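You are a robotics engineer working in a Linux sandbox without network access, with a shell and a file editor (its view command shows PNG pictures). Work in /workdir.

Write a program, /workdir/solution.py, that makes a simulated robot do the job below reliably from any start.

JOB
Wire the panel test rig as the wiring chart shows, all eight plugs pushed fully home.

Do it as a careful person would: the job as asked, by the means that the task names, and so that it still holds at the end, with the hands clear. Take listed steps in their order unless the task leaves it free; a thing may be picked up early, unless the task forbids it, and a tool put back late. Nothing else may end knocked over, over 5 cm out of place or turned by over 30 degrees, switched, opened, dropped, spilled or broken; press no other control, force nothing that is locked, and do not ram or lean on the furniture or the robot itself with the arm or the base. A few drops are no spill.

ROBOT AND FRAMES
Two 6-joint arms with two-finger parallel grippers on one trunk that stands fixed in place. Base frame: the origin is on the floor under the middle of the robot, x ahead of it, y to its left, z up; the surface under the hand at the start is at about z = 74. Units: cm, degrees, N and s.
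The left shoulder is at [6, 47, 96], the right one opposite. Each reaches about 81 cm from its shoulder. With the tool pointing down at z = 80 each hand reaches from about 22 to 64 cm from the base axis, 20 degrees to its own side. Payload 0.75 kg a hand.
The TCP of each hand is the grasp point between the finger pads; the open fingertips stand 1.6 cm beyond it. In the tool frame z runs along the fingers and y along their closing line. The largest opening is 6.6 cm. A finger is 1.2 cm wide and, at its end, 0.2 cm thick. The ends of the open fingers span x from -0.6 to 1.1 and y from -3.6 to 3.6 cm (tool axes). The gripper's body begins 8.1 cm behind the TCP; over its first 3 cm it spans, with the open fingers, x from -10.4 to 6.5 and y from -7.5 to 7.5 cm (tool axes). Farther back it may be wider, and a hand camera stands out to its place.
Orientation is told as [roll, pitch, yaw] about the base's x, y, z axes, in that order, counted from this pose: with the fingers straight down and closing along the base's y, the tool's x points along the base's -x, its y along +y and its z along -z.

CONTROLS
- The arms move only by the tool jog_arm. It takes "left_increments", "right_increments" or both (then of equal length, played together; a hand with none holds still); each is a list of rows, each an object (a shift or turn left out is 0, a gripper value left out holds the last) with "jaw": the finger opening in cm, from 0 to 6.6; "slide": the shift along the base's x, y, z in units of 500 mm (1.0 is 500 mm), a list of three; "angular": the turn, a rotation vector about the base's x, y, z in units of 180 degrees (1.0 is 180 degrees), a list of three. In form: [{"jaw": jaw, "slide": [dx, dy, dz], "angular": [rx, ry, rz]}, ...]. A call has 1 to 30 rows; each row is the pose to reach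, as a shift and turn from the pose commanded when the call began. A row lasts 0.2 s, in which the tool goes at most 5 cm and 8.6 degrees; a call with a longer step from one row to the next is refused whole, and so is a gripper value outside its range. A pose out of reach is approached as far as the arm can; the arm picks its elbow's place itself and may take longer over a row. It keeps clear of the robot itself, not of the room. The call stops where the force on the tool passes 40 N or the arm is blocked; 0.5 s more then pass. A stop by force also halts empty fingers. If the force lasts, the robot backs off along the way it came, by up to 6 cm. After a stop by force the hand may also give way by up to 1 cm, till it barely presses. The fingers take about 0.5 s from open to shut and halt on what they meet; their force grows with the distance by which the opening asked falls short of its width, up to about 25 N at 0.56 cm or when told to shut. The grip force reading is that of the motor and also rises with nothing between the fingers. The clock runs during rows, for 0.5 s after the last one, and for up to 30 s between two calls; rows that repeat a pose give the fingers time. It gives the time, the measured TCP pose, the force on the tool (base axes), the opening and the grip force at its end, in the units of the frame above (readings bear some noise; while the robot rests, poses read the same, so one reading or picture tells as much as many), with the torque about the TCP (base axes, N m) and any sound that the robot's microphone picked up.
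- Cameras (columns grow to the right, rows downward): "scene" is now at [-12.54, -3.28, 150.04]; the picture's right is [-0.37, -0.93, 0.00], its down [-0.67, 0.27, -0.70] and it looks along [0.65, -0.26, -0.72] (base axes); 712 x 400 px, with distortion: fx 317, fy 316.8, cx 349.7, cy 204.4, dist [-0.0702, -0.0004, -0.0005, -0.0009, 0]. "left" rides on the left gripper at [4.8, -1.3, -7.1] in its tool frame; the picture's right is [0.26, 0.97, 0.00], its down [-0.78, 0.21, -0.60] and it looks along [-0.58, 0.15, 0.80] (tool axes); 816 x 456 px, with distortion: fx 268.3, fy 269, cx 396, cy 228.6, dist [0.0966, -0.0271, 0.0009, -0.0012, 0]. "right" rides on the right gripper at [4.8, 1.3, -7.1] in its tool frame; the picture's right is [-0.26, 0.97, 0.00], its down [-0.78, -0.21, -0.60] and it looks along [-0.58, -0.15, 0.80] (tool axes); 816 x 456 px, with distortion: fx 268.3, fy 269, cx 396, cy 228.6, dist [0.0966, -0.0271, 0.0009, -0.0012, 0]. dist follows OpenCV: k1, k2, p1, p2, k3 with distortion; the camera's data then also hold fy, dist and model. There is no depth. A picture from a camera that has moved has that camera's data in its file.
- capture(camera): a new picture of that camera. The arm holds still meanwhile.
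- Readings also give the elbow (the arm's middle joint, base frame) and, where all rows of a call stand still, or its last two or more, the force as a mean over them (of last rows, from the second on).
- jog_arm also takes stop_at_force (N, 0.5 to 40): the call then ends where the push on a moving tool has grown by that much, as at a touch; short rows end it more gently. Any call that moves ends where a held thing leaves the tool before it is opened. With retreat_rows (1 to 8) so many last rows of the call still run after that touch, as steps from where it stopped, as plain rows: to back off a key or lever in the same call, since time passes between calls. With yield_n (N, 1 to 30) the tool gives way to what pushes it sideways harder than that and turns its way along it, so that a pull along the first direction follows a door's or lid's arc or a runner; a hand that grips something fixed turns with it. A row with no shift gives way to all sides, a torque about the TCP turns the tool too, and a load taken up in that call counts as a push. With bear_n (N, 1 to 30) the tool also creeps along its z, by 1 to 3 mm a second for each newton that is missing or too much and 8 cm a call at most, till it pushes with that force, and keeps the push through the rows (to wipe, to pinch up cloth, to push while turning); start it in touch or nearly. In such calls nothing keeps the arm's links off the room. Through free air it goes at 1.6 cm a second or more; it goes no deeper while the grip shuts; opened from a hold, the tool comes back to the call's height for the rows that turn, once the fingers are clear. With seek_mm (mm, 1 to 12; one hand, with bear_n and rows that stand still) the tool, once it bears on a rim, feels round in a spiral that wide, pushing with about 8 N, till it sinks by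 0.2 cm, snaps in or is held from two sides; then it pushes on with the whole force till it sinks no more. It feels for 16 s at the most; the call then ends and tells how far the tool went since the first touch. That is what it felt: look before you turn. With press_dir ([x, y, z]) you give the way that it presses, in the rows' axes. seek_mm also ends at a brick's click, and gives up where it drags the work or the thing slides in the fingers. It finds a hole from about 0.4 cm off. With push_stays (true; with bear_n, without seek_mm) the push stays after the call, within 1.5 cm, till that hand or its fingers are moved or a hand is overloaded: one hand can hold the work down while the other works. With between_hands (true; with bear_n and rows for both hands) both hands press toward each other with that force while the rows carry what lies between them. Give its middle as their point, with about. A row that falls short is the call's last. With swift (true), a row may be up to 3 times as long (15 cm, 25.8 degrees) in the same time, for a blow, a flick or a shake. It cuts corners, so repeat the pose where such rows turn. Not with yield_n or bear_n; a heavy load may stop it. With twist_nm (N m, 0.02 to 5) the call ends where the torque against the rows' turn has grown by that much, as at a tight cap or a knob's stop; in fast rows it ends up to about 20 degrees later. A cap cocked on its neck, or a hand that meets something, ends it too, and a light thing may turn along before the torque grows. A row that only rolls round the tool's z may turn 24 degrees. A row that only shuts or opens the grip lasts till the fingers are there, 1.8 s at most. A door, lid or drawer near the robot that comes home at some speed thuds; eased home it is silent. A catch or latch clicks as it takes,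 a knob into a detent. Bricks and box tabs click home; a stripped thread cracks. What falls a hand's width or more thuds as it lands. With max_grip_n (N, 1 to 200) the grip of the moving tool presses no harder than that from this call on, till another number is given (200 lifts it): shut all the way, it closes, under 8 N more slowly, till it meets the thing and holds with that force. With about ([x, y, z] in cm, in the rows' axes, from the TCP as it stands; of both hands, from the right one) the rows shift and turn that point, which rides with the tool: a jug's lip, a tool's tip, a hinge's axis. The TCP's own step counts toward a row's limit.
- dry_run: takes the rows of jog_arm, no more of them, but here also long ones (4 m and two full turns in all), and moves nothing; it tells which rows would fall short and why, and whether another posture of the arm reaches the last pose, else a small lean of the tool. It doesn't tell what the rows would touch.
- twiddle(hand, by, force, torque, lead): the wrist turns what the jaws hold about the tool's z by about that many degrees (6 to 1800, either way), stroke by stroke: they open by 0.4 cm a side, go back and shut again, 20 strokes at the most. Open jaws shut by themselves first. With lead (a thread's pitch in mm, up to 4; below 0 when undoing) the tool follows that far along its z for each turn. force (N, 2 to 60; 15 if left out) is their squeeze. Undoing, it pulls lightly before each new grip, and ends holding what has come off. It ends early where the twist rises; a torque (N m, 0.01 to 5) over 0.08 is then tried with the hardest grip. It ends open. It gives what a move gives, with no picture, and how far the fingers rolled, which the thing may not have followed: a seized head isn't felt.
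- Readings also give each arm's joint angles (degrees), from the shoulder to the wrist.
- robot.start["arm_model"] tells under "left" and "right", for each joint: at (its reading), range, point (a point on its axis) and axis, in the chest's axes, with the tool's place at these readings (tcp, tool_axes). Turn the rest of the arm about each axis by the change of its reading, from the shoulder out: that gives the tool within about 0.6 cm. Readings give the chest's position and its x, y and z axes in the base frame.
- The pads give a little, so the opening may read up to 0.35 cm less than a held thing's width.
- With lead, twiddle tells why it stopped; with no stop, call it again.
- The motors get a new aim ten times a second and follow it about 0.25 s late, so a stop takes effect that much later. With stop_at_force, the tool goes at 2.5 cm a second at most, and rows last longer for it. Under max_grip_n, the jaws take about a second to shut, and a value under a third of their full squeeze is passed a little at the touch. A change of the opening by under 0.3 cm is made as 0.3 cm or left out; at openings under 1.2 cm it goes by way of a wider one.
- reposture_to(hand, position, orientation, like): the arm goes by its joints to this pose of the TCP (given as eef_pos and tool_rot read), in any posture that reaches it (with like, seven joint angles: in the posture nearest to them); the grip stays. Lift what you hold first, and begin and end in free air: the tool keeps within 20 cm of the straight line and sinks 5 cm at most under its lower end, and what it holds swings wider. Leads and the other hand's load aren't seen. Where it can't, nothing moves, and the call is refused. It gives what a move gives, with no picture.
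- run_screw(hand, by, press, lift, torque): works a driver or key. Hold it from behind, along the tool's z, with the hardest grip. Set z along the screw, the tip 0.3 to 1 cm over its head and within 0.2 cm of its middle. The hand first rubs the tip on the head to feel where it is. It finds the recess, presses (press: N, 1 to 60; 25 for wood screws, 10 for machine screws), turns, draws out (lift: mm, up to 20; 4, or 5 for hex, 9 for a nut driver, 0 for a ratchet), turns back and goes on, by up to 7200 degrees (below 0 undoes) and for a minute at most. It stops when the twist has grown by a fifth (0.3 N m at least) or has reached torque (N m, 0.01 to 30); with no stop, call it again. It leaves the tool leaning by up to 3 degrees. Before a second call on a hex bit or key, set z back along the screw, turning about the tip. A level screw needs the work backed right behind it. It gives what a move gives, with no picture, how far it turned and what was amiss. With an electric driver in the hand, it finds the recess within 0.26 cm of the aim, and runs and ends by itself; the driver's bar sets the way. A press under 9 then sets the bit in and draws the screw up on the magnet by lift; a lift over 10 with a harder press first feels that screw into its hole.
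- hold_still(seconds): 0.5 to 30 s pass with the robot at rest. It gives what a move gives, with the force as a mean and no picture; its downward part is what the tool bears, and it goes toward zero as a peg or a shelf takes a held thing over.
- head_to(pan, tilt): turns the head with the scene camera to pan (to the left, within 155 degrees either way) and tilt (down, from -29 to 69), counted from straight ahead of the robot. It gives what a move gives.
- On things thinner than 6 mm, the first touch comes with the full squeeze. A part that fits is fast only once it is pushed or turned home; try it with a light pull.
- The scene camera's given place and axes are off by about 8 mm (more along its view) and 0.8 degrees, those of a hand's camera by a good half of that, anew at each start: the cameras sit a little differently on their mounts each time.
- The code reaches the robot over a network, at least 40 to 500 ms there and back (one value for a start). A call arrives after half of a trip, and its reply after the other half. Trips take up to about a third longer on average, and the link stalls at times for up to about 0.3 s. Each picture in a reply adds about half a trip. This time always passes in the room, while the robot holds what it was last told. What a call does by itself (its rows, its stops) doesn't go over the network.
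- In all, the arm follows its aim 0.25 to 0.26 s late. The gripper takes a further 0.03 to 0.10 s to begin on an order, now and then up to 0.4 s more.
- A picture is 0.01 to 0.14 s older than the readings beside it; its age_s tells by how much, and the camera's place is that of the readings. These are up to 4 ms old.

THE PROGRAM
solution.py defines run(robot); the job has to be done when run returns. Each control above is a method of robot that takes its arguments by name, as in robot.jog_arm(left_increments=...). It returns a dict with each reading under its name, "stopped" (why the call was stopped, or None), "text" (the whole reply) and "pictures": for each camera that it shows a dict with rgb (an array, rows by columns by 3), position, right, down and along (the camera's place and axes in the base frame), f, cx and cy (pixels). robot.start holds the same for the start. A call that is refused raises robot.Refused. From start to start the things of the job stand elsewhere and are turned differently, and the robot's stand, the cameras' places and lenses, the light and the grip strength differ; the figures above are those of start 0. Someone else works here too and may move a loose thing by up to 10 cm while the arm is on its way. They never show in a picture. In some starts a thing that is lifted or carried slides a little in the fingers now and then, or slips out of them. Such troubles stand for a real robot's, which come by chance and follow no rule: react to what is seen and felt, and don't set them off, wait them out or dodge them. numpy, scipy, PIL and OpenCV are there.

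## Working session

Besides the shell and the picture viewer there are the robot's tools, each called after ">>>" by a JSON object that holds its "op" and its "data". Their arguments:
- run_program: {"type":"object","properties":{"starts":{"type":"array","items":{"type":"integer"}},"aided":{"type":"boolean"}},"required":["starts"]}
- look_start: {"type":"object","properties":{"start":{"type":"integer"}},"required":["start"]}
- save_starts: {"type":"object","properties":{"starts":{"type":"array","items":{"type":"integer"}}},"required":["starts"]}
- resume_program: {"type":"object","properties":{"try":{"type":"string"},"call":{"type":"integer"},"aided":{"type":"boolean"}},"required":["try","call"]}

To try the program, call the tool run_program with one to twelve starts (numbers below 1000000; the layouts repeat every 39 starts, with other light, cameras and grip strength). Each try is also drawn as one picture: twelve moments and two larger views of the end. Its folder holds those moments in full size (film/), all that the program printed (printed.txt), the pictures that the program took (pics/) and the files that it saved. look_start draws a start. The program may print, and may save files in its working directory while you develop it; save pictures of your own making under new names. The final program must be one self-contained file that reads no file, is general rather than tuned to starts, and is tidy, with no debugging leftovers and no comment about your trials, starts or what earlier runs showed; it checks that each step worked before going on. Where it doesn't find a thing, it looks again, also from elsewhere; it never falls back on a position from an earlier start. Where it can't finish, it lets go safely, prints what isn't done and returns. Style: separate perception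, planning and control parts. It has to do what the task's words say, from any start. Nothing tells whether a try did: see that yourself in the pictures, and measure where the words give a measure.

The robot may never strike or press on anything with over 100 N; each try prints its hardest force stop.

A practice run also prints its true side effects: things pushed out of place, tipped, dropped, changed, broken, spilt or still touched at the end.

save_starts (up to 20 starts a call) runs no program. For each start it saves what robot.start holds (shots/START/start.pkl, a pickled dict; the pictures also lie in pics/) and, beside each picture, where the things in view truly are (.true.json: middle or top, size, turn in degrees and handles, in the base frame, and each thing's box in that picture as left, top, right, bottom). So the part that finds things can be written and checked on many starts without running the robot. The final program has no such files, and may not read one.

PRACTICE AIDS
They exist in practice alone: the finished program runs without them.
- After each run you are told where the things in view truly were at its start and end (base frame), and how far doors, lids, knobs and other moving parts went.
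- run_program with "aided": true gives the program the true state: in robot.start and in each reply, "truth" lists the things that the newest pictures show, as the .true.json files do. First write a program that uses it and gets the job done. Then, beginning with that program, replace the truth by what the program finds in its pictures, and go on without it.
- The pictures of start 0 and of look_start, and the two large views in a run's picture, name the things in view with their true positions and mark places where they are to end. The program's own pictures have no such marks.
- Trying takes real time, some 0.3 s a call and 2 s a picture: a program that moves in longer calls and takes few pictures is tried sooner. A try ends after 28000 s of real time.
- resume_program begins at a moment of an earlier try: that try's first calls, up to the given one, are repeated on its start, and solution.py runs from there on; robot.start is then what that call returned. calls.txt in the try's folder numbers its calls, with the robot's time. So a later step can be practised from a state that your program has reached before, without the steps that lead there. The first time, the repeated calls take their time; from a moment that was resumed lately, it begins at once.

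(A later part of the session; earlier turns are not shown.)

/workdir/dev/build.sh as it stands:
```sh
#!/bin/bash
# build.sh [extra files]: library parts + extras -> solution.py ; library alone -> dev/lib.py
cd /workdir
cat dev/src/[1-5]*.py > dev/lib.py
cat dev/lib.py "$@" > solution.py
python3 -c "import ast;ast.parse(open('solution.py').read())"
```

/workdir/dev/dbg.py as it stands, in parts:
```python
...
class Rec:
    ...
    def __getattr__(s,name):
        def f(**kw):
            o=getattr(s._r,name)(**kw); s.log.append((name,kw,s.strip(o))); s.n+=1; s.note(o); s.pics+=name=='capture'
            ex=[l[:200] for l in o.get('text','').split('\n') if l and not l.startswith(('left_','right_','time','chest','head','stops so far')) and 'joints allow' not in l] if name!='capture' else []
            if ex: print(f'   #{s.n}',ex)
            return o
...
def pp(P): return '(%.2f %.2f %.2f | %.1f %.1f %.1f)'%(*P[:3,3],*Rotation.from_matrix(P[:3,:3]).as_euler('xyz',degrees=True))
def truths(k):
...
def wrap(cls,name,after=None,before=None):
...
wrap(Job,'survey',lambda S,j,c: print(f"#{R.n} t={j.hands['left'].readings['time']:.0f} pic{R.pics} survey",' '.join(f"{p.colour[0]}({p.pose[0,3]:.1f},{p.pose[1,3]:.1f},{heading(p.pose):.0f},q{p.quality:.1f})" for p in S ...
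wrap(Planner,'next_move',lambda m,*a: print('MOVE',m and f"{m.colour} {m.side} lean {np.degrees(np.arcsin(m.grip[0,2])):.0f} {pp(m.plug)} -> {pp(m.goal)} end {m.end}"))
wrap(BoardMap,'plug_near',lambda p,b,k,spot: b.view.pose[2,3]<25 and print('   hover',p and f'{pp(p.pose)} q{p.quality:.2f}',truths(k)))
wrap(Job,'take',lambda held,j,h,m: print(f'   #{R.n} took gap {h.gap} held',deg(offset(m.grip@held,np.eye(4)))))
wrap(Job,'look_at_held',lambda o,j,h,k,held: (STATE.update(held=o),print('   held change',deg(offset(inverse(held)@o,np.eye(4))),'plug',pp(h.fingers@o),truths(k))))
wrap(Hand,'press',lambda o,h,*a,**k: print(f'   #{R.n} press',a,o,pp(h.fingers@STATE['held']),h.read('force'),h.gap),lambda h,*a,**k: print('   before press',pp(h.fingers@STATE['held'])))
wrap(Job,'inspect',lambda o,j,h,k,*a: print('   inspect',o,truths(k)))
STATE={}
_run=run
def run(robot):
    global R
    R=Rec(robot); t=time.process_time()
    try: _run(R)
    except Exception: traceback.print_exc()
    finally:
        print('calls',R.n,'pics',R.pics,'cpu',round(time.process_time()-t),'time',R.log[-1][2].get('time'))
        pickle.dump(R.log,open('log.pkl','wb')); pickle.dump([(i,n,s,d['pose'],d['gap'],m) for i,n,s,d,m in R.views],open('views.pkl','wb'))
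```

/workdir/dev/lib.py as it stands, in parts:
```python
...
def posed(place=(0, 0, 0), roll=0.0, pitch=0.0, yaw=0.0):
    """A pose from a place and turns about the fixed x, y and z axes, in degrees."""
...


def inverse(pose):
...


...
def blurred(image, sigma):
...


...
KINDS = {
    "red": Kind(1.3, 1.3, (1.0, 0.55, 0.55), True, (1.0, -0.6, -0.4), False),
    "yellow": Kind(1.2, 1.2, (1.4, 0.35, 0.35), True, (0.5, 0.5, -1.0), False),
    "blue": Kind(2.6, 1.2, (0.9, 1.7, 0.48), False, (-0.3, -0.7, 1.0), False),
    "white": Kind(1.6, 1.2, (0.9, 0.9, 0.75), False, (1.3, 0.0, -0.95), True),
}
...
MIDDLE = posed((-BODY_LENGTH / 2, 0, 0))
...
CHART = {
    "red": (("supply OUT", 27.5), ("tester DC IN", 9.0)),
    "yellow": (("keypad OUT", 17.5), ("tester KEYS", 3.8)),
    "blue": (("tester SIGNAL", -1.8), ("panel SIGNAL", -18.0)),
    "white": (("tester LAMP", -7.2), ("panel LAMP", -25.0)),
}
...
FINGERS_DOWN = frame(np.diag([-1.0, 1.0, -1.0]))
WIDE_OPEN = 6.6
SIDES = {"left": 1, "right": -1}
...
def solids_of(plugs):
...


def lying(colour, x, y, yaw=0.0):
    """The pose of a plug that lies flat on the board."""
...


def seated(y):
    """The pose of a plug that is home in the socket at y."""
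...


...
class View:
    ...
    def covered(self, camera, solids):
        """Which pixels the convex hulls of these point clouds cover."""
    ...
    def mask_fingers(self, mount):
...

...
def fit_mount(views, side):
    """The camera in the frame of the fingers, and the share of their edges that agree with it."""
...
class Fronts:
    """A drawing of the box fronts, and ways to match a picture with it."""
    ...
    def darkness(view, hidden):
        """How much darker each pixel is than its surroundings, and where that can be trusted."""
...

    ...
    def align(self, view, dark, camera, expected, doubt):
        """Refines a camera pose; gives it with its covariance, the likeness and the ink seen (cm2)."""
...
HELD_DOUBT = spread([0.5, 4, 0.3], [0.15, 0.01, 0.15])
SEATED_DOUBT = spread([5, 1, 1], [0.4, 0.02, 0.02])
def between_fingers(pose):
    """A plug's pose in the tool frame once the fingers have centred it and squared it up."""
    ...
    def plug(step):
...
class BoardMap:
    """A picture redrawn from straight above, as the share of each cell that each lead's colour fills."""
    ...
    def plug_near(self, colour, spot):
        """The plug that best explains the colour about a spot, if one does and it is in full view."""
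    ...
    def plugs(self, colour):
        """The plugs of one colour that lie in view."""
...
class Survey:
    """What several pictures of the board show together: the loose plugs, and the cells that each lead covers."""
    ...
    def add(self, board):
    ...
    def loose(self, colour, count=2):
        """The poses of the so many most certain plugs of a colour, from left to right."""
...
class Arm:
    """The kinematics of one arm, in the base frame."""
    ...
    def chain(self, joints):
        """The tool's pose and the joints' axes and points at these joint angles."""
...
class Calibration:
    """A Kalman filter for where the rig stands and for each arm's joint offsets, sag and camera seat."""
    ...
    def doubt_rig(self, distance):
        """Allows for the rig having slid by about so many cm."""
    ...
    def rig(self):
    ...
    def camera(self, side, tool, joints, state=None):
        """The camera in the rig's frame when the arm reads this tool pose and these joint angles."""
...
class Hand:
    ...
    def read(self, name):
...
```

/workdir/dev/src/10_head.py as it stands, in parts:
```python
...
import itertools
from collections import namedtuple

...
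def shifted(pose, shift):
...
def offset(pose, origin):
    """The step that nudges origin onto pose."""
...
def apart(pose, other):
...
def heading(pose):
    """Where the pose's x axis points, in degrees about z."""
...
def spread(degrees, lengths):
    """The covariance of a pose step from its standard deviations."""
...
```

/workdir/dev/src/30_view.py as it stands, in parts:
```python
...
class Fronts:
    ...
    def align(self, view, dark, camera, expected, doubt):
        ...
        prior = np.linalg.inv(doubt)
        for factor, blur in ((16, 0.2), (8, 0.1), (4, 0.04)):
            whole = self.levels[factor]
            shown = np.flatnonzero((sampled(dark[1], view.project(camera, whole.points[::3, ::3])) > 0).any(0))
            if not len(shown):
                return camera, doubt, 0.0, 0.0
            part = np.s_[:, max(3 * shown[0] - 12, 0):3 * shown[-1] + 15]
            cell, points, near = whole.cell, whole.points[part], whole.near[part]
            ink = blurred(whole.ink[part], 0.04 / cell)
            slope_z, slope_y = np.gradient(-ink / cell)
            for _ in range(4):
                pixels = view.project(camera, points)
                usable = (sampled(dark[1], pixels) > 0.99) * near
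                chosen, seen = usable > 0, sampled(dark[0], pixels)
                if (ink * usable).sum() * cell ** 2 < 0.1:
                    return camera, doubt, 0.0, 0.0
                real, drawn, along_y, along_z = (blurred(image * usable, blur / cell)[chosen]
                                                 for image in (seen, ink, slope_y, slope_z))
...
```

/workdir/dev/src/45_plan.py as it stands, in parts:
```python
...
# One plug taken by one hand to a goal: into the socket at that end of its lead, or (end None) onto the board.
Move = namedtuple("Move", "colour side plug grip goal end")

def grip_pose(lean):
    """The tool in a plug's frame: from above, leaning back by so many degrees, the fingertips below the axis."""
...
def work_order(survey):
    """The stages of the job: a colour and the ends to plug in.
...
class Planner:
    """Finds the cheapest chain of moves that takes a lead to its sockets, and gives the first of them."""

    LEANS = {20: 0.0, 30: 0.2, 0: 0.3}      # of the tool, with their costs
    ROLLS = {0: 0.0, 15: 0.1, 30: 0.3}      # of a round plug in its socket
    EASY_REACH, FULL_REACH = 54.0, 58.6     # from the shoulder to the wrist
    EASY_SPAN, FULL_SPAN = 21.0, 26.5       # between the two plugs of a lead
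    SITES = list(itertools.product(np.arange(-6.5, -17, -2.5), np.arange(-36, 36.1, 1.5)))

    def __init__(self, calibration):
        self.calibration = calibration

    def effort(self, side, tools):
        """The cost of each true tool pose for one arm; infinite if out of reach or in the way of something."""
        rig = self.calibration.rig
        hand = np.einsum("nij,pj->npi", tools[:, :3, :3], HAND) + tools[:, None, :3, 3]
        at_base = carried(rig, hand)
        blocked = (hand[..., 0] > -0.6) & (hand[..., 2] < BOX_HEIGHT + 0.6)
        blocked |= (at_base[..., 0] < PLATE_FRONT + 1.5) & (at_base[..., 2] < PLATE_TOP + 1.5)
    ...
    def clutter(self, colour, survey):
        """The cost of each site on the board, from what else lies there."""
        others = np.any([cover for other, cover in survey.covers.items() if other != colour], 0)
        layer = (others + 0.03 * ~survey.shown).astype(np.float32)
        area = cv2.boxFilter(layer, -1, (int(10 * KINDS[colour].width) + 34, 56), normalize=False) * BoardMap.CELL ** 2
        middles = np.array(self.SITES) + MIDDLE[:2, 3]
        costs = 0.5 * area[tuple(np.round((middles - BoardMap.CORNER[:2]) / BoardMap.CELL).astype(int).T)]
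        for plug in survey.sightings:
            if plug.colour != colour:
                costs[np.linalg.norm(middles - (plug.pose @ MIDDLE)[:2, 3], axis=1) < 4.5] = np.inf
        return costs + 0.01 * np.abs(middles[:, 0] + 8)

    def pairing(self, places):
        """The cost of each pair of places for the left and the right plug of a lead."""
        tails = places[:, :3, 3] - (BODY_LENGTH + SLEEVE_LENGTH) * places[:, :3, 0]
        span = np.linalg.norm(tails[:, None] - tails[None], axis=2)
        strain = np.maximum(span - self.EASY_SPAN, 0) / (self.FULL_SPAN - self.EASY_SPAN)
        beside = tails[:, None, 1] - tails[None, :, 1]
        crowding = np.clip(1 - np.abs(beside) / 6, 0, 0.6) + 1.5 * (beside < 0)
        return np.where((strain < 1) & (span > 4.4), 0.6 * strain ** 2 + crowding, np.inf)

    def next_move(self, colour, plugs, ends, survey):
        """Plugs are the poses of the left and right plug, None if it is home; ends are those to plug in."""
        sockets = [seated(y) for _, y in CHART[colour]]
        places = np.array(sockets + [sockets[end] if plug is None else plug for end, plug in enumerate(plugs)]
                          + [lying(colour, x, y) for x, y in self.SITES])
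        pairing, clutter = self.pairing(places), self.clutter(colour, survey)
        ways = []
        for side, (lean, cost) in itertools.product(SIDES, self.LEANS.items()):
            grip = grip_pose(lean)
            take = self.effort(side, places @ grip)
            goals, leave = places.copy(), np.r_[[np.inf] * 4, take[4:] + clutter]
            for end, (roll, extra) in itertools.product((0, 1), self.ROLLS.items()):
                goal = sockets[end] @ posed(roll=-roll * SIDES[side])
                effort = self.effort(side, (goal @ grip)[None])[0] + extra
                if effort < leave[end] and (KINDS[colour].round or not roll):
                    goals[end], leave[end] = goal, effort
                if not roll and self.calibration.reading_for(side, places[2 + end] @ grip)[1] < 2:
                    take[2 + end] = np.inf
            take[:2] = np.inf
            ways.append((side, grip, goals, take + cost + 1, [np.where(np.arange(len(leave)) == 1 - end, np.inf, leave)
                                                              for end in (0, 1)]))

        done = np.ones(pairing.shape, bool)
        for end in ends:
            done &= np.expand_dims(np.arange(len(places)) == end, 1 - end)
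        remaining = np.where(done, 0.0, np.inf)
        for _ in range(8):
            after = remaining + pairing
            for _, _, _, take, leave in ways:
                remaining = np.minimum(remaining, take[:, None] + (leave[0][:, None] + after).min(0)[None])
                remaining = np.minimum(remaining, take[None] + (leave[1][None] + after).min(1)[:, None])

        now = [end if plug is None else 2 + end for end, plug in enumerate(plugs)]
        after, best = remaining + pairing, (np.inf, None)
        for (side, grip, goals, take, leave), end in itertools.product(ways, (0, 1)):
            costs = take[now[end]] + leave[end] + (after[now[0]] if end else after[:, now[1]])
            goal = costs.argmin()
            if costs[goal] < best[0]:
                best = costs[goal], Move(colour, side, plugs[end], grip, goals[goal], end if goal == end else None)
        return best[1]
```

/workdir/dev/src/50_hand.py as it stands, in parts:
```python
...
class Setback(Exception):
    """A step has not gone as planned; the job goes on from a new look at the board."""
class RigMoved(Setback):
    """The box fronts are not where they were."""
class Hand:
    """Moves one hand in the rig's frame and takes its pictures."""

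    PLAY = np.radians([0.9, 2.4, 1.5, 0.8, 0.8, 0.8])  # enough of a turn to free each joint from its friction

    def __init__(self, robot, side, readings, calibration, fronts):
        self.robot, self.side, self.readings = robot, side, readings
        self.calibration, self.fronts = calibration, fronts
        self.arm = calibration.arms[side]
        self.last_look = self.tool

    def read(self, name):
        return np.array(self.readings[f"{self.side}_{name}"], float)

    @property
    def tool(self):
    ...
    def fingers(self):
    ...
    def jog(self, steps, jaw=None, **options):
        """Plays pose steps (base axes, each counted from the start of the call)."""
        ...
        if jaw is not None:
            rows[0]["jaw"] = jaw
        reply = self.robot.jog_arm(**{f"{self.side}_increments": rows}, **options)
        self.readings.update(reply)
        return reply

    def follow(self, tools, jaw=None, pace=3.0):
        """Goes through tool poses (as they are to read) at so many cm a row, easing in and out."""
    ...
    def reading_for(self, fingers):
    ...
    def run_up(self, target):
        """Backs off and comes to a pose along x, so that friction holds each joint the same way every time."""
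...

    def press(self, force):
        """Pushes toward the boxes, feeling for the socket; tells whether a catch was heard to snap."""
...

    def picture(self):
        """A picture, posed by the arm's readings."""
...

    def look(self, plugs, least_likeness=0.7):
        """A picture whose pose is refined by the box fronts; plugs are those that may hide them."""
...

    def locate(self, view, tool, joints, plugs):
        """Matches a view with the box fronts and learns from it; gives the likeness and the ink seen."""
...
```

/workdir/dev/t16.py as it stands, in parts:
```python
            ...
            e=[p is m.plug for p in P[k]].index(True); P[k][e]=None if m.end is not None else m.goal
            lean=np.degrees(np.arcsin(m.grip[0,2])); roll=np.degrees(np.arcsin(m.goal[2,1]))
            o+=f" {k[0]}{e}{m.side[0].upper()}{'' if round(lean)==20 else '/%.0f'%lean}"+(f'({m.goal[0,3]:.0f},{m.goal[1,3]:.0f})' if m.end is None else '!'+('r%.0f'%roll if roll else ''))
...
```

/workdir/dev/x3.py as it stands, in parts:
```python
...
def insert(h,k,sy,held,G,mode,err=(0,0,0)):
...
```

View /workdir/view/a.png

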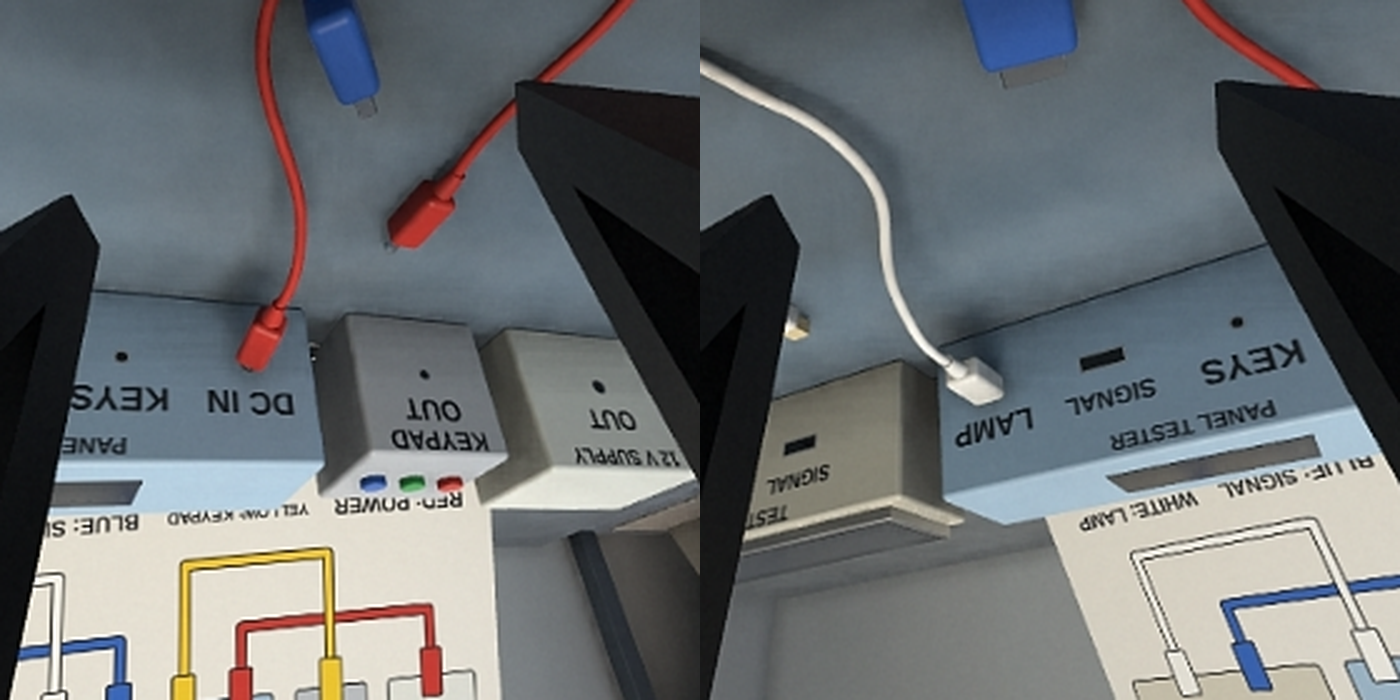

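```bash
cd /workdir; python3 - <<'E'
import re
p='dev/src/45_plan.py'; s=open(p).read()
old=s[s.index('    def pairing(self, places):'):s.index('    def next_move')]
new='''    def pairing(self, colour, places):
        """The cost of each pair of places for the left and the right plug of a lead.

        The two never change sides, since that would twist the cable and tip them over.
        """
        middles = (places @ MIDDLE)[:, :3, 3]
        span = np.linalg.norm(middles[:, None] - middles[None], axis=2)
        strain = np.maximum(span - self.EASY_SPAN, 0) / (self.FULL_SPAN - self.EASY_SPAN)
        room = middles[:, None, 1] - middles[None, :, 1] - KINDS[colour].width
        return np.where((strain < 1) & (room > 2.2), 0.8 * strain ** 2 + 0.1 * np.maximum(4 - room, 0), np.inf)

    def relaxed(self, move, partner):
        """The move with its goal turned the way that the springy cable would turn it."""
        beside = (move.goal @ MIDDLE - partner @ MIDDLE)[1, 3]
        yaw = np.sign(beside) * np.clip(1.8 * (abs(beside) - 9), 0, 30)
        for share in (1, 0.5):
            goal = move.goal @ MIDDLE @ posed(yaw=share * yaw) @ inverse(MIDDLE)
            if self.effort(move.side, (goal @ move.grip)[None])[0] < 0.5:
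                return move._replace(goal=goal)
        return move

'''
s=s.replace(old,new)
s=s.replace("self.pairing(places), self.clutter","self.pairing(colour, places), self.clutter")
old=s[s.index("        now = [end if plug is None"):]
new='''        now = [end if plug is None else 2 + end for end, plug in enumerate(plugs)]
        after, best = remaining + pairing, (np.inf, None, None)
        for (side, grip, goals, take, leave), end in itertools.product(ways, (0, 1)):
            costs = take[now[end]] + leave[end] + (after[now[0]] if end else after[:, now[1]])
            costs[4:][np.linalg.norm((places[4:] @ MIDDLE - places[now[end]] @ MIDDLE)[:, :3, 3], axis=1) < 2.5] = np.inf
            goal = costs.argmin()
            if costs[goal] < best[0]:
                move = Move(colour, side, plugs[end], grip, goals[goal], end if goal == end else None)
                best = costs[goal], move, places[now[1 - end]]
        _, move, partner = best
        return self.relaxed(move, partner) if move and move.end is None else move


'''
s=s.replace(old,new)
s=s.replace("EASY_SPAN, FULL_SPAN = 21.0, 26.5       # between the two plugs of a lead","EASY_SPAN, FULL_SPAN = 21.0, 27.0       # between the two plugs of a lead")
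s=s.replace("SITES = list(itertools.product(np.arange(-6.5, -17, -2.5), np.arange(-36, 36.1, 1.5)))","SITES = list(itertools.product(np.arange(-5.0, -16, -2.5), np.arange(-36, 36.1, 1.0)))")
s=s.replace("return costs + 0.01 * np.abs(middles[:, 0] + 8)","return costs + 0.03 * np.abs(middles[:, 0] + 8)")
s=s.replace("costs[np.linalg.norm(middles - (plug.pose @ MIDDLE)[:2, 3], axis=1) < 4.5] = np.inf","away = np.abs(middles - (plug.pose @ MIDDLE)[:2, 3])\n                costs[(away < [5.5, (KINDS[colour].width + KINDS[plug.colour].width) / 2 + 1.6]).all(1)] = np.inf")
open(p,'w').write(s)
E
dev/build.sh; python3 dev/t16.py
```

```text
11 32.8 -12.5 n=16 0.20s  r1R! w0R! b1L(-8,18) b0L(-8,23) b1R(-8,0) b0L(-8,5) b1R! b0R! r0L! y0R(-8,-10) y1R(-8,-21) y0R(-8,5) y1R(-8,1) y0R!r15 y1R! w1R!
 7 33.7 -16.1 n=16 0.22s  r1R! w0R! b1L(-8,18) b0L(-8,23) b1R(-8,-0) b0R(-5,5) b1R! b0R! r0L! y0R(-8,-10) y1R(-8,-21) y0R(-8,5) y1R(-8,1) y0R!r15 y1R! w1R!
24 33.8 -16.1 n=16 0.22s  r1R! w0R! b1L(-8,18) b0L(-8,23) b1R(-8,-0) b0R(-5,5) b1R! b0R! r0L! y0R(-8,-10) y1R(-8,-21) y0R(-8,5) y1R(-8,1) y0R!r15 y1R! w1R!
21 36.7  -2.8 n=16 0.20s  r1L! w0R! b1L(-8,18) b0L(-8,23) b1L(-8,-1) b0L(-5,5) b1R! b0R! r0L! y0R(-8,-9) y1R(-8,-21) y0R(-8,6) y1R(-8,1) y0L! y1L! w1R!
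 4 36.9  -6.8 n=16 0.19s  r1L! w0R! b1L(-8,4) b0L(-8,18) b1R(-8,-4) b0L(-8,4) b1R! b0R! r0L! y0R(-8,-9) y1R(-8,-21) y0R(-8,6) y1R(-8,1) y0L! y1R! w1R!
25 37.8 -17.5 n=16 0.21s  r1R! w0R! b1L(-13,17) b0L(-10,22) b1R(-8,-2) b0R(-5,5) b1R! b0R! r0L! y0R(-8,-9) y1R(-8,-21) y0R(-8,6) y1R(-8,1) y0R!r15 y1R! w1R!
26 37.8 -12.5 n=16 0.20s  r1R! w0R! b1L(-13,17) b0L(-8,22) b1R(-8,-2) b0L/30(-8,5) b1R! b0R! r0L! y0R(-8,-9) y1R(-8,-21) y0R(-8,6) y1R(-8,1) y0R!r30 y1R! w1R!
12 37.8 -11.0 n=16 0.19s  r1R! w0R! b1L(-13,17) b0L(-8,23) b1R(-8,-1) b0L/30(-8,5) b1R! b0R! r0L! y0R(-8,-9) y1R(-8,-21) y0R(-8,6) y1R(-8,1) y0R!r30 y1R! w1R!
16 38.2 -12.7 n=16 0.21s  r1R! w0R! b1L(-13,17) b0L(-8,23) b1R(-8,-1) b0L/30(-10,5) b1R! b0R! r0L! y0R(-8,-9) y1R(-8,-21) y0R(-8,6) y1R(-8,1) y0R!r30 y1R! w1R!
10 38.5 -16.2 n=16 0.21s  r1R! w0R! b1L(-13,17) b0L(-12,22) b1R(-8,-2) b0R(-5,5) b1R! b0R! r0L! y0R(-8,-9) y1R(-8,-21) y0R(-8,6) y1R(-8,1) y0R!r15 y1R! w1R!
17 41.7 -12.6 n=16 0.20s  r1R!r15 w0R! b1L(-15,17) b0L(-8,23) b1R(-8,-1) b0L(-15,17) b0R(-5,5) b1R! b0R! r0L! y0R(-8,-9) y1R(-15,-17) y0R(-15,8) y1R! y0R!r30 w1R!
28 42.1  -7.2 n=15 0.20s  r1R!r30 w0R! b1L(-10,4) b0L(-8,18) b1R(-8,-4) b0L/30(-8,4) b1R! b0R! r0L! y0R(-8,-9) y1R(-15,-17) y0R(-15,9) y1R!r15 y0L! w1R!
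 1 42.7  -7.0 n=15 0.21s  r1R!r30 w0R! b1L(-10,4) b0L(-8,18) b1R(-8,-4) b0L/30(-8,4) b1R! b0R! r0L! y0R(-8,-9) y1R(-15,-17) y0R(-15,9) y1R!r15 y0L! w1R!
14 42.8  -2.5 n=15 0.21s  r1L! w0R! b1L(-8,18) b0L(-8,23) b1L(-13,-1) b0L(-8,5) b1R! b0R/30! r0L! y0R(-8,-9) y1R(-15,-17) y0R(-15,9) y1R!r30 y0L! w1R!
30 46.9 -16.8 n=16 0.22s  r1R!r15 w0R! b1L(-15,17) b0L(-15,22) b1R(-8,-1) b0R/30(-5,5) b1R! b0R! r0R(-15,16) r0L! y0R(-8,-9) y1R(-15,-17) y0R(-15,9) y1R! y0R!r30 w1R!
15 47.3 -22.2 n=15 0.22s  r1R! w0R! b1R/30(-8,18) b0L(-12,23) b1R(-8,-1) b0R(-5,5) b1R! b0R! r0R/30!r30 y0R(-8,-9) y1R(-15,-17) y0R(-15,9) y1R! y0R!r15 w1R!
 3 47.8 -22.5 n=15 0.23s  r1R! w0R! b1R/30(-8,18) b0L(-12,23) b1R(-8,-1) b0R(-5,5) b1R! b0R! r0R/30!r30 y0R(-8,-9) y1R(-15,-17) y0R(-15,9) y1R! y0R!r15 w1R!
13 47.8 -17.5 n=16 0.23s  r1R!r15 w0R! b1L(-15,17) b0L(-15,22) b1R(-8,-1) b0R/30(-5,5) b1R! b0R! r0R(-15,18) r0L!r-15 y0R(-8,-9) y1R(-15,-17) y0R(-15,9) y1R! y0R!r30 w1R!
 0 49.1 -21.3 n=16 0.22s  r1R! w0R! b1L/30(-15,17) b0L(-15,22) b1R(-8,-1) b0R(-5,5) b1R! b0R! r0R(-15,21) r0L!r-15 y0R(-8,-9) y1R(-15,-17) y0R(-15,9) y1R! y0R!r30 w1R!
19 49.9 -21.0 n=16 0.24s  r1R!r15 w0R! b1L/30(-15,17) b0L(-15,22) b1R(-8,-1) b0R(-5,5) b1R! b0R! r0R(-15,20) r0L/30!r-15 y0R(-8,-9) y1R(-15,-17) y0R(-15,9) y1R! y0R!r30 w1R!
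```

```bash
cd /workdir; python3 - <<'E'
p='dev/src/45_plan.py'; s=open(p).read()
s=s.replace('''Move = namedtuple("Move", "colour side plug grip goal end")''','''Move = namedtuple("Move", "colour side lean plug goal end")''')
s=s.replace('''        self.calibration = calibration

    def effort''','''        self.calibration = calibration
        self.failures = Counter()

    def avoid(self, move):
        """Makes a way of holding a plug that has failed less attractive."""
        self.failures[move.colour, move.side, move.lean] += 1

    def effort''')
s=s.replace("(goal @ move.grip)[None]","(goal @ grip_pose(move.lean))[None]")
s=s.replace('''            ways.append((side, grip, goals, take + cost + 1, [np.where(np.arange(len(leave)) == 1 - end, np.inf, leave)
                                                              for end in (0, 1)]))''','''            take += 1 + cost + 0.15 * self.failures[colour, side, lean] ** 2
            leave = [np.where(np.arange(len(leave)) == 1 - end, np.inf, leave) for end in (0, 1)]
            ways.append((side, lean, goals, take, leave))''')
s=s.replace("for (side, grip, goals, take, leave), end in","for (side, lean, goals, take, leave), end in")
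s=s.replace("Move(colour, side, plugs[end], grip, goals[goal]","Move(colour, side, lean, plugs[end], goals[goal]")
open(p,'w').write(s)
p='dev/src/10_head.py'; s=open(p).read()
s=s.replace("from collections import namedtuple","from collections import Counter, namedtuple")
open(p,'w').write(s)

p='dev/src/50_hand.py'; s=open(p).read()
s=s.replace('''friction

    def __init__''','''friction
    STIFFNESS = np.array([80, 90, 150, 60, 130, 20])   # of the joints, in N m per radian
    PUSH_STEP, HARDEST_PUSH = 2.5, 31.0                # N

    def __init__''')
s=s.replace('''        reply = self.robot.jog_arm(**{f"{self.side}_increments": rows}, **options)
''','''        try:
            reply = self.robot.jog_arm(**{f"{self.side}_increments": rows}, **options)
        except self.robot.Refused as refusal:
            raise Setback(f"a move was refused: {refusal}") from refusal
''')
old=s[s.index("    def press(self"):s.index("    def picture(self")]
new='''    def spring(self, force):
        """The step of the command with which the soft joints push toward the boxes with this force."""
        _, axes, points = self.arm.chain(self.joints)
        slopes = np.c_[axes, np.cross(axes, self.tool[:3, 3] - points)].T
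        return slopes @ (slopes[3:].T @ self.calibration.rig[:3, 0] * force / 100 / self.STIFFNESS)

    def press(self, home, tip):
        """Pushes a plug straight in, ever harder, and eases off again; tells whether it went home.

        Home is where the fingers then are; tip is how far short of that they stay if the plug misses its socket.
        """
        aim, along = self.reading_for(home), self.calibration.rig[:3, 0]
        load, gained, snapped = 0.0, 0.0, False
        short = offset(aim, self.tool)[3:] @ along
        while not snapped and load < self.HARDEST_PUSH and short > -0.3:
            step = self.spring(self.PUSH_STEP) + np.r_[0.5 * offset(aim, self.tool)[:3], gained * along]
            reply = self.jog([step / 2, step, step])
            snapped, load = "snap" in str(reply.get("heard")), load + self.PUSH_STEP
            if reply["stopped"]:
                load = 0.0
                break
            before, short = short, offset(aim, self.tool)[3:] @ along
            gained, push = np.clip(before - short, 0, 0.3), -self.read("force") @ along
            if push > self.HARDEST_PUSH or (push > 14 and short > tip - 0.15):
                break
        self.jog([-self.spring(load) * share for share in (0.35, 0.7, 1, 1)])
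        self.calibration.doubt_rig(0.1 + max(-short, 0))
        return snapped or short < 0.1

'''
s=s.replace(old,new)
old=s[s.index("    def look(self"):s.index("    def locate(self")]
new='''    def look(self, plugs):
        """A picture whose pose is refined by the box fronts; plugs are those that may hide them."""
        view = self.picture()
        for slide in (0, 1.0):
            self.calibration.doubt_rig(slide)
            likeness, ink = self.locate(view, self.tool, self.joints, plugs)
            if likeness > 0.7 or ink < 2:
                return view
        raise RigMoved("the rig is not where it was")

'''
s=s.replace(old,new)
open(p,'w').write(s)
E
cat > dev/src/55_job.py <<'E'
class Job:
    """Looks, plans one move, carries it out and checks it, till every socket holds its plug."""

    HOVER, CARRY = 8.5, 7.0   # heights above the board: of the fingers for a look, of a plug on its way
    HOME = 0.2                # the widest gap between a plug and its box that counts as home
    MOST_MOVES, MOST_SETBACKS = 18, 8  # for one lead

    def __init__(self, robot):
        readings, fronts = dict(robot.start), Fronts()
        self.calibration = Calibration({side: Arm(robot.start, side) for side in SIDES}, posed((50, -12, 75)))
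        self.hands = {side: Hand(robot, side, readings, self.calibration, fronts) for side in SIDES}
        self.planner = Planner(self.calibration)
        self.rig_known = False
        self.plugged = {}   # by colour and end: the move that filled the socket, with the plug as it sits there
        self.checked = set()  # those sockets whose plugs were seen home after the last move
        self.moves, self.setbacks = Counter(), Counter()

    @property
    def in_sockets(self):
        return [(move.colour, move.plug) for move in self.plugged.values()]

    def open_ends(self, colour):
        return [end for end in (0, 1) if (colour, end) not in self.plugged]

    def is_home(self, colour, end):
        return (colour, end) in self.plugged and -self.plugged[colour, end].plug[0, 3] < self.HOME

    # ---- Looking ---------------------------------------------------------------------

    def find_rig(self):
        """Locates the rig, and measures each camera's seat and each arm's errors against it."""
        self.calibration.doubt_rig(10)
        self.hands["left"].follow([posed((36, 24, 98), pitch=-20) @ FINGERS_DOWN], jaw=WIDE_OPEN)
        for side, places in (("right", (-10, -24)), ("left", (10, 20))):
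            hand, views = self.hands[side], []
            for y in places:
                hand.follow([posed((35, y, 93), pitch=-20) @ FINGERS_DOWN], jaw=WIDE_OPEN)
                views.append((hand.picture(), hand.tool, hand.joints))
            self.calibration.mounts[side], _ = fit_mount([view for view, _, _ in views], side)
            for view, tool, joints in views:
                view.mask_fingers(hand.mount)
                hand.locate(view, tool, joints, self.in_sockets)
            if not any(view.located for view, _, _ in views):
                raise RigMoved(f"the {side} camera does not find the rig")
            self.park(hand)
        self.rig_known = True

    def park(self, hand, x=-20.0, aside=20.0):
        """Takes a hand up to its own side, from where it overlooks the board."""
        y = SIDES[hand.side] * aside - self.calibration.rig[1, 3]
        target = posed((x, y, 31), pitch=-7, yaw=-8 * SIDES[hand.side]) @ FINGERS_DOWN
        if apart(target, hand.fingers) > 2:
            hand.move(target, jaw=WIDE_OPEN)

    def survey(self, colours):
        """Looks over the board till the loose plugs of these colours are all found."""
        survey = Survey()
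        for x, aside in ((-20, 20), (-14, 12), (-27, 16), (-18, 32)):
            for hand in self.hands.values():
                self.park(hand, x, aside)
                survey.add(BoardMap(hand.look(self.in_sockets), self.in_sockets))
                self.park(hand)
            if all(len(survey.loose(colour)) >= len(self.open_ends(colour)) for colour in colours):
                break
        return survey

    def look_at_held(self, hand, colour, held):
        """Looks at the socket and at how the plug now sits between the fingers."""
        view = hand.look(self.in_sockets + [(colour, hand.fingers @ held)])
        pose, quality = fit_plug(view, hand.mount, colour, held, HELD_DOUBT)
        return pose if quality > 0.4 else held

    def inspect(self, move):
        """Looks at a plug in its socket and notes how it sits, or that it has come out."""
        hand, socket = self.hands[move.side], (move.colour, move.end)
        self.checked.add(socket)
        for away in ((-2.5, 0, 7), (-5, 0, 9)):
            hand.move(shifted(move.goal @ grip_pose(move.lean), away))
            view = hand.look(self.in_sockets)
            pose, quality = fit_plug(view, view.pose, move.colour, move.goal, SEATED_DOUBT)
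            if quality > 0.45:
                self.plugged[socket] = move._replace(plug=pose)
                return
        self.park(hand)
        if len(self.survey([]).loose(move.colour)) > len(self.open_ends(move.colour)):
            del self.plugged[socket]

    # ---- One move --------------------------------------------------------------------

    def take(self, hand, move):
        """Picks a plug off the board; gives its pose in the frame of the fingers."""
        hand.move(move.plug @ shifted(grip_pose(move.lean), [-3, 0, self.HOVER]), jaw=WIDE_OPEN)
        board = BoardMap(hand.look(self.in_sockets), self.in_sockets)
        plug = board.plug_near(move.colour, (move.plug @ MIDDLE)[:3, 3])
        if not plug:
            raise Setback(f"the {move.colour} plug is not where it was")
        return self.grasp(hand, move._replace(plug=lying(move.colour, *plug.pose[:2, 3], heading(plug.pose))))

    def grasp(self, hand, move):
        for height, pace in ((2.0, 2.0), (0.6, 1.0), (0.0, 0.6)):
            hand.move(shifted(move.plug @ grip_pose(move.lean), [0, 0, height]),
                      jaw=KINDS[move.colour].width + 2.0, pace=pace)
        hand.grip(0)
        self.check_grip(hand, move.colour)
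        return between_fingers(inverse(hand.fingers) @ move.plug)

    @staticmethod
    def check_grip(hand, colour):
        if not -0.3 < hand.gap - KINDS[colour].width < 0.1:
            raise Setback(f"the fingers do not hold the {colour} plug")

    def carry(self, hand, colour, held, goal):
        """Lifts the plug over the other leads and brings it down to a goal."""
        start = hand.fingers @ held
        way = [shifted(pose, [0, 0, self.CARRY - pose[2, 3]]) for pose in (start, goal)]
        hand.move(*(pose @ inverse(held) for pose in (shifted(start, [0, 0, 3]), *way, goal)), pace=2.5)
        self.check_grip(hand, colour)

    def lay_down(self, hand, colour, held, goal):
        self.carry(hand, colour, held, shifted(goal, [0, 0, 1.5]))
        hand.move(shifted(goal, [0, 0, 0.1]) @ inverse(held), pace=0.7)
        self.let_go(hand, KINDS[colour].width + 2.0)

    @staticmethod
    def let_go(hand, jaw):
        hand.grip(jaw)
        hand.move(shifted(hand.fingers, [-0.7, 0, 3]), shifted(hand.fingers, [-2.5, 0, 7]), pace=2.0)

    def plug_in(self, hand, move, held):
        """Lines a held plug up with its socket and pushes it home, if need be more than once."""
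        tip = KINDS[move.colour].tip[0]

        def short_by(distance):
            return shifted(move.goal, [-distance, 0, 0]) @ inverse(held)

        for _ in range(4):
            hand.run_up(short_by(tip + 1.2))
            held = self.look_at_held(hand, move.colour, held)
            hand.run_up(short_by(tip + 0.7))
            hand.move(short_by(tip + 0.25), pace=0.3)
            hand.move(short_by(0.5), pace=0.3)
            if hand.press(short_by(0), tip):
                return self.leave_plugged(hand, move)
            hand.move(short_by(tip + 1.5), pace=0.5)
            self.check_grip(hand, move.colour)
        raise Setback(f"the {move.colour} plug does not go into {CHART[move.colour][move.end][0]}")

    def leave_plugged(self, hand, move):
        self.plugged[move.colour, move.end] = move._replace(plug=move.goal)
        self.let_go(hand, KINDS[move.colour].width + 1.5)
        self.inspect(move)

    def carry_out(self, move):
        """Takes a loose plug to its goal; after a setback it is put back where it lay."""
        hand = self.hands[move.side]
        held = self.take(hand, move)
        try:
            if move.end is None:
                self.lay_down(hand, move.colour, held, move.goal)
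            else:
                self.carry(hand, move.colour, held, shifted(move.goal, [-KINDS[move.colour].tip[0] - 3, 0, 0]))
                self.plug_in(hand, move, held)
        except Setback:
            if abs(hand.gap - KINDS[move.colour].width) < 0.3:
                hand.move(shifted(hand.fingers, [-2, 0, 0]), pace=1.0)
                self.lay_down(hand, move.colour, held, move.plug)
            raise

    def push_again(self, move):
        """Takes hold of a plug that stands out of its socket and pushes it home."""
        hand = self.hands[move.side]
        hand.move(shifted(move.plug @ grip_pose(move.lean), [-2.5, 0, 7]), jaw=WIDE_OPEN)
        held = self.grasp(hand, move)
        hand.press(move.goal @ inverse(held), KINDS[move.colour].tip[0] + 1)
        self.leave_plugged(hand, move)

    # ---- The whole -------------------------------------------------------------------

    def next_move(self, colour, ends):
        survey, open_ends = self.survey([colour]), self.open_ends(colour)
        plugs = dict(zip(open_ends, survey.loose(colour, len(open_ends))))
        if len(plugs) < len(open_ends):
            raise Setback(f"a {colour} plug is not to be seen")
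        move = self.planner.next_move(colour, [plugs.get(0), plugs.get(1)], ends, survey)
        if move is None:
            raise Setback(f"the {colour} lead cannot be reached")
        return move

    def advance(self, colour, ends):
        """Makes one move toward having these ends of a lead home."""
        self.moves[colour] += 1
        self.checked.clear()
        half_in = [end for end in ends if (colour, end) in self.plugged and not self.is_home(colour, end)]
        move = self.plugged[colour, half_in[0]] if half_in else self.next_move(colour, ends)
        try:
            (self.push_again if half_in else self.carry_out)(move)
        except Setback:
            self.planner.avoid(move)
            raise
        self.park(self.hands[move.side])

    def withdraw(self):
        """Opens the fingers and takes both hands clear of the rig."""
        for hand in self.hands.values():
            try:
                hand.grip(max(hand.gap, min(hand.gap + 1.5, WIDE_OPEN)))
                rise = max(self.HOVER + 6 - hand.fingers[2, 3], 0)
                hand.follow([shifted(hand.tool, [-0.3 * rise, 0, rise])], pace=2.0)
                self.park(hand)
            except Setback as reason:
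                print(f"While clearing the {hand.side} hand: {reason}.")

    def wire(self):
        stages = None
        while sum(self.setbacks.values()) < 3 * self.MOST_SETBACKS:
            colour = None
            try:
                if not self.rig_known:
                    self.find_rig()
                stages = stages or work_order(self.survey(CHART))
                due = [(colour, ends) for colour, ends in stages if not all(self.is_home(colour, end) for end in ends)
                       and self.moves[colour] < self.MOST_MOVES and self.setbacks[colour] < self.MOST_SETBACKS]
                unchecked = [move for socket, move in self.plugged.items() if socket not in self.checked]
                if due:
                    colour, ends = due[0]
                    self.advance(colour, ends)
                elif unchecked:
                    self.inspect(move := unchecked[0])
                    self.park(self.hands[move.side])
                else:
                    break
            except Setback as reason:
                print(f"Setback: {reason}.")
                self.setbacks[colour] += 1
                self.rig_known &= not isinstance(reason, RigMoved)
                self.withdraw()


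def run(robot):
    job = Job(robot)
    job.wire()
    missing = [f"{colour} plug in {name}" for colour, ends in CHART.items() for end, (name, _) in enumerate(ends)
               if not job.is_home(colour, end)]
    print("Not done: " + ", ".join(missing) + "." if missing else "All eight plugs are home.")
E
python3 - <<'E'
p='/workdir/dev/dbg.py'; s=open(p).read()
s=s.replace("lean {np.degrees(np.arcsin(m.grip[0,2])):.0f}","lean {m.lean}")
s=s.replace("offset(m.grip@held,np.eye(4))","offset(grip_pose(m.lean)@held,np.eye(4))")
s=s.replace("wrap(Job,'take',lambda held,j,h,m: print(","wrap(Job,'grasp',lambda held,j,h,m: STATE.update(held=held) or print(")
old=s[s.index("wrap(Hand,'press'"):s.index("STATE={}")]
new='''def _pb(h,*a): STATE['press']=h; STATE['trace']=[]; print('   before press',pp(h.fingers@STATE['held']),'F %.0f'%-h.read('force')[0])
def _pa(o,h,*a): STATE['press']=None; print(f'   #{R.n} press',o,' '.join(STATE['trace']),pp(h.fingers@STATE['held']),h.gap)
wrap(Hand,'press',_pa,_pb)
wrap(Hand,'jog',lambda o,h,*a,**k: STATE.get('press') is h and STATE['trace'].append('%.2f/%.0f%s'%((h.fingers@STATE['held'])[0,3],-h.read('force')[0],'*' if 'snap' in str(o.get('heard')) else '')))
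wrap(Hand,'move',lambda o,h,*a,**k: k.get('pace')==0.3 and print('   creep',pp(h.fingers@STATE['held'])))
_fp=fit_plug
def fit_plug(view,camera,k,guess,doubt,*a):
    o=_fp(view,camera,k,guess,doubt,*a)
    if doubt is SEATED_DOUBT: print('   inspect',k,pp(o[0]),'q%.2f'%o[1],truths(k))
    if doubt is HELD_DOUBT: print('   heldfit q%.2f'%o[1])
    return o
'''
s=s.replace(old,new)
s=s.replace("if ex: print(","if ex and ex!=['heard: snap']: print(")
s=s.replace("R.log[-1][2].get('time'))","max(l[2].get('time') or 0 for l in R.log))")
open(p,'w').write(s)
p='/workdir/dev/t16.py'; s=open(p).read()
s=s.replace("lean=np.degrees(np.arcsin(m.grip[0,2]))","lean=m.lean")
open(p,'w').write(s)
E
dev/build.sh dev/dbg.py; cat > dev/t17.py <<'E'
import sys; sys.path.insert(0,'dev')
from rv import *
F=Fronts(); run='runs/013_start37'
for i in (5,6,9,10,12,13,19,26,27,30):
    v=view(run,i); dark=F.darkness(v,np.zeros(v.grey.shape,bool))
    c,cov,l,ink=F.align(v,dark,v.pose,v.pose,spread(.5,.3)); print(i,round(l,3),round(ink,1),offset(c,v.pose)*[57,57,57,1,1,1],np.sqrt(np.diag(cov))*[57,57,57,1,1,1])
E
python3 dev/t17.py
```

```text
5 0.876 6.2 [ 0.02  0.12 -0.03 -0.06  0.01 -0.01] [0.25 0.29 0.21 0.18 0.22 0.15]
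6 0.902 11.8 [-0.03 -0.1  -0.01 -0.06  0.02 -0.05] [0.21 0.27 0.17 0.16 0.2  0.13]
9 0.989 7.4 [-0.01 -0.06 -0.02 -0.01  0.01 -0.02] [0.05 0.17 0.09 0.03 0.04 0.05]
10 0.988 6.6 [-0.    0.02  0.    0.   -0.    0.  ] [0.01 0.05 0.01 0.01 0.   0.01]
12 0.875 6.2 [ 0.08  0.02  0.07  0.01  0.04 -0.04] [0.25 0.29 0.21 0.18 0.22 0.15]
13 0.882 12.1 [-0.03 -0.08  0.   -0.05  0.02 -0.03] [0.22 0.26 0.17 0.17 0.21 0.13]
19 0.991 5.8 [-0.01  0.06 -0.01  0.01  0.    0.02] [0.05 0.15 0.1  0.03 0.04 0.05]
26 0.863 6.2 [ 0.01 -0.02  0.11 -0.    0.04  0.05] [0.25 0.29 0.21 0.19 0.22 0.16]
27 0.723 12.2 [-0.08 -0.05  0.02 -0.06 -0.02 -0.05] [0.23 0.28 0.18 0.17 0.22 0.14]
30 0.739 11.8 [ 0.01 -0.07 -0.01 -0.06  0.   -0.01] [0.22 0.28 0.18 0.17 0.21 0.14]
```

```bash
cd /workdir; python3 - <<'E'
p='dev/src/30_view.py'; s=open(p).read()
s=s.replace('''            ink = blurred(whole.ink[part], 0.04 / cell)
''','''            grain = np.linalg.norm(points[-1] - camera[:3, 3], axis=1).min() / view.focal[0]
            ink = blurred(whole.ink[part], max(0.04, GG * grain) / cell)
''')
open(p,'w').write(s)
E
dev/build.sh; for g in 0.6 0.9 1.2; do sed -i "s/^F=Fronts/import lib; lib.GG=$g\nF=Fronts/; /^import lib; lib.GG/d" dev/t17.py; sed -i "s/^from rv import \*/from rv import *; import lib; lib.GG=$g/; s/lib.GG=[0-9.]*; import lib; lib.GG=[0-9.]*/lib.GG=$g/" dev/t17.py; echo $g; python3 dev/t17.py | cut -c1-110; done
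```

```text
0.6
0.9
1.2Traceback (most recent call last):
  File "/workdir/dev/t17.py", line 4, in <module>
    v=view(run,i); dark=F.darkness(v,np.zeros(v.grey.shape,bool))
  File "/workdir/dev/rv.py", line 8, in view
    V=pickle.load(open(f'{run}/views.pkl','rb')); _,n,s,pose,gap,mount=V[i-1]; f=files(run)[i-1]
                  ~~~~^^^^^^^^^^^^^^^^^^^^^^^^^
FileNotFoundError: [Errno 2] No such file or directory: '<function run at 0x7fe774b31ee0>/views.pkl'
Traceback (most recent call last):
  File "/workdir/dev/t17.py", line 4, in <module>
    v=view(run,i); dark=F.darkness(v,np.zeros(v.grey.shape,bool))
  File "/workdir/dev/rv.py", line 8, in view
    V=pickle.load(open(f'{run}/views.pkl','rb')); _,n,s,pose,gap,mount=V[i-1]; f=files(run)[i-1]
                  ~~~~^^^^^^^^^^^^^^^^^^^^^^^^^
FileNotFoundError: [Errno 2] No such file or directory: '<function run at 0x7f41e313dee0>/views.pkl'
Traceback (most recent call last):
  File "/workdir/dev/t17.py", line 4, in <module>
    v=view(run,i); dark=F.darkness(v,np.zeros(v.grey.shape,bool))
  File "/workdir/dev/rv.py", line 8, in view
    V=pickle.load(open(f'{run}/views.pkl','rb')); _,n,s,pose,gap,mount=V[i-1]; f=files(run)[i-1]
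                  ~~~~^^^^^^^^^^^^^^^^^^^^^^^^^
FileNotFoundError: [Errno 2] No such file or directory: '<function run at 0x7f5e2042dee0>/views.pkl'
```

```bash
cd /workdir; cat > dev/t17.py <<'E'
import sys; sys.path.insert(0,'dev')
from rv import *
import lib
F=Fronts(); rn='runs/013_start37'
for g in (0.01,0.6,0.9,1.2):
  lib.GG=g; o=[]
  for i in (5,6,9,10,12,13,19,26,27,30):
    v=view(rn,i); dark=F.darkness(v,v.covered(v.pose,solids_of([('red',seated(9)),('white',seated(-7.2))] if i>12 else [])))
    c,cov,l,ink=F.align(v,dark,v.pose,v.pose,spread(.5,.3)); o.append('%.3f/%.2f'%(l,np.sqrt(cov[3,3])))
  print(g,*o)
E
python3 dev/t17.py
```

```text
0.01 0.876/0.18 0.902/0.16 0.989/0.03 0.988/0.01 0.875/0.18 0.874/0.17 0.991/0.03 0.863/0.19 0.859/0.17 0.885/0.16
0.6 0.957/0.16 0.957/0.15 0.986/0.04 0.988/0.01 0.955/0.16 0.935/0.17 0.991/0.03 0.948/0.17 0.920/0.17 0.945/0.16
0.9 0.948/0.19 0.947/0.17 0.962/0.06 0.985/0.01 0.947/0.20 0.924/0.19 0.973/0.05 0.941/0.20 0.910/0.19 0.937/0.18
1.2 0.899/0.23 0.924/0.20 0.924/0.09 0.972/0.01 0.898/0.23 0.901/0.21 0.936/0.07 0.895/0.23 0.884/0.21 0.913/0.20
```

```bash
cd /workdir; sed -i 's/GG \* grain/0.6 * grain/' dev/src/30_view.py; dev/build.sh dev/dbg.py
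```

```text
(no output)
```

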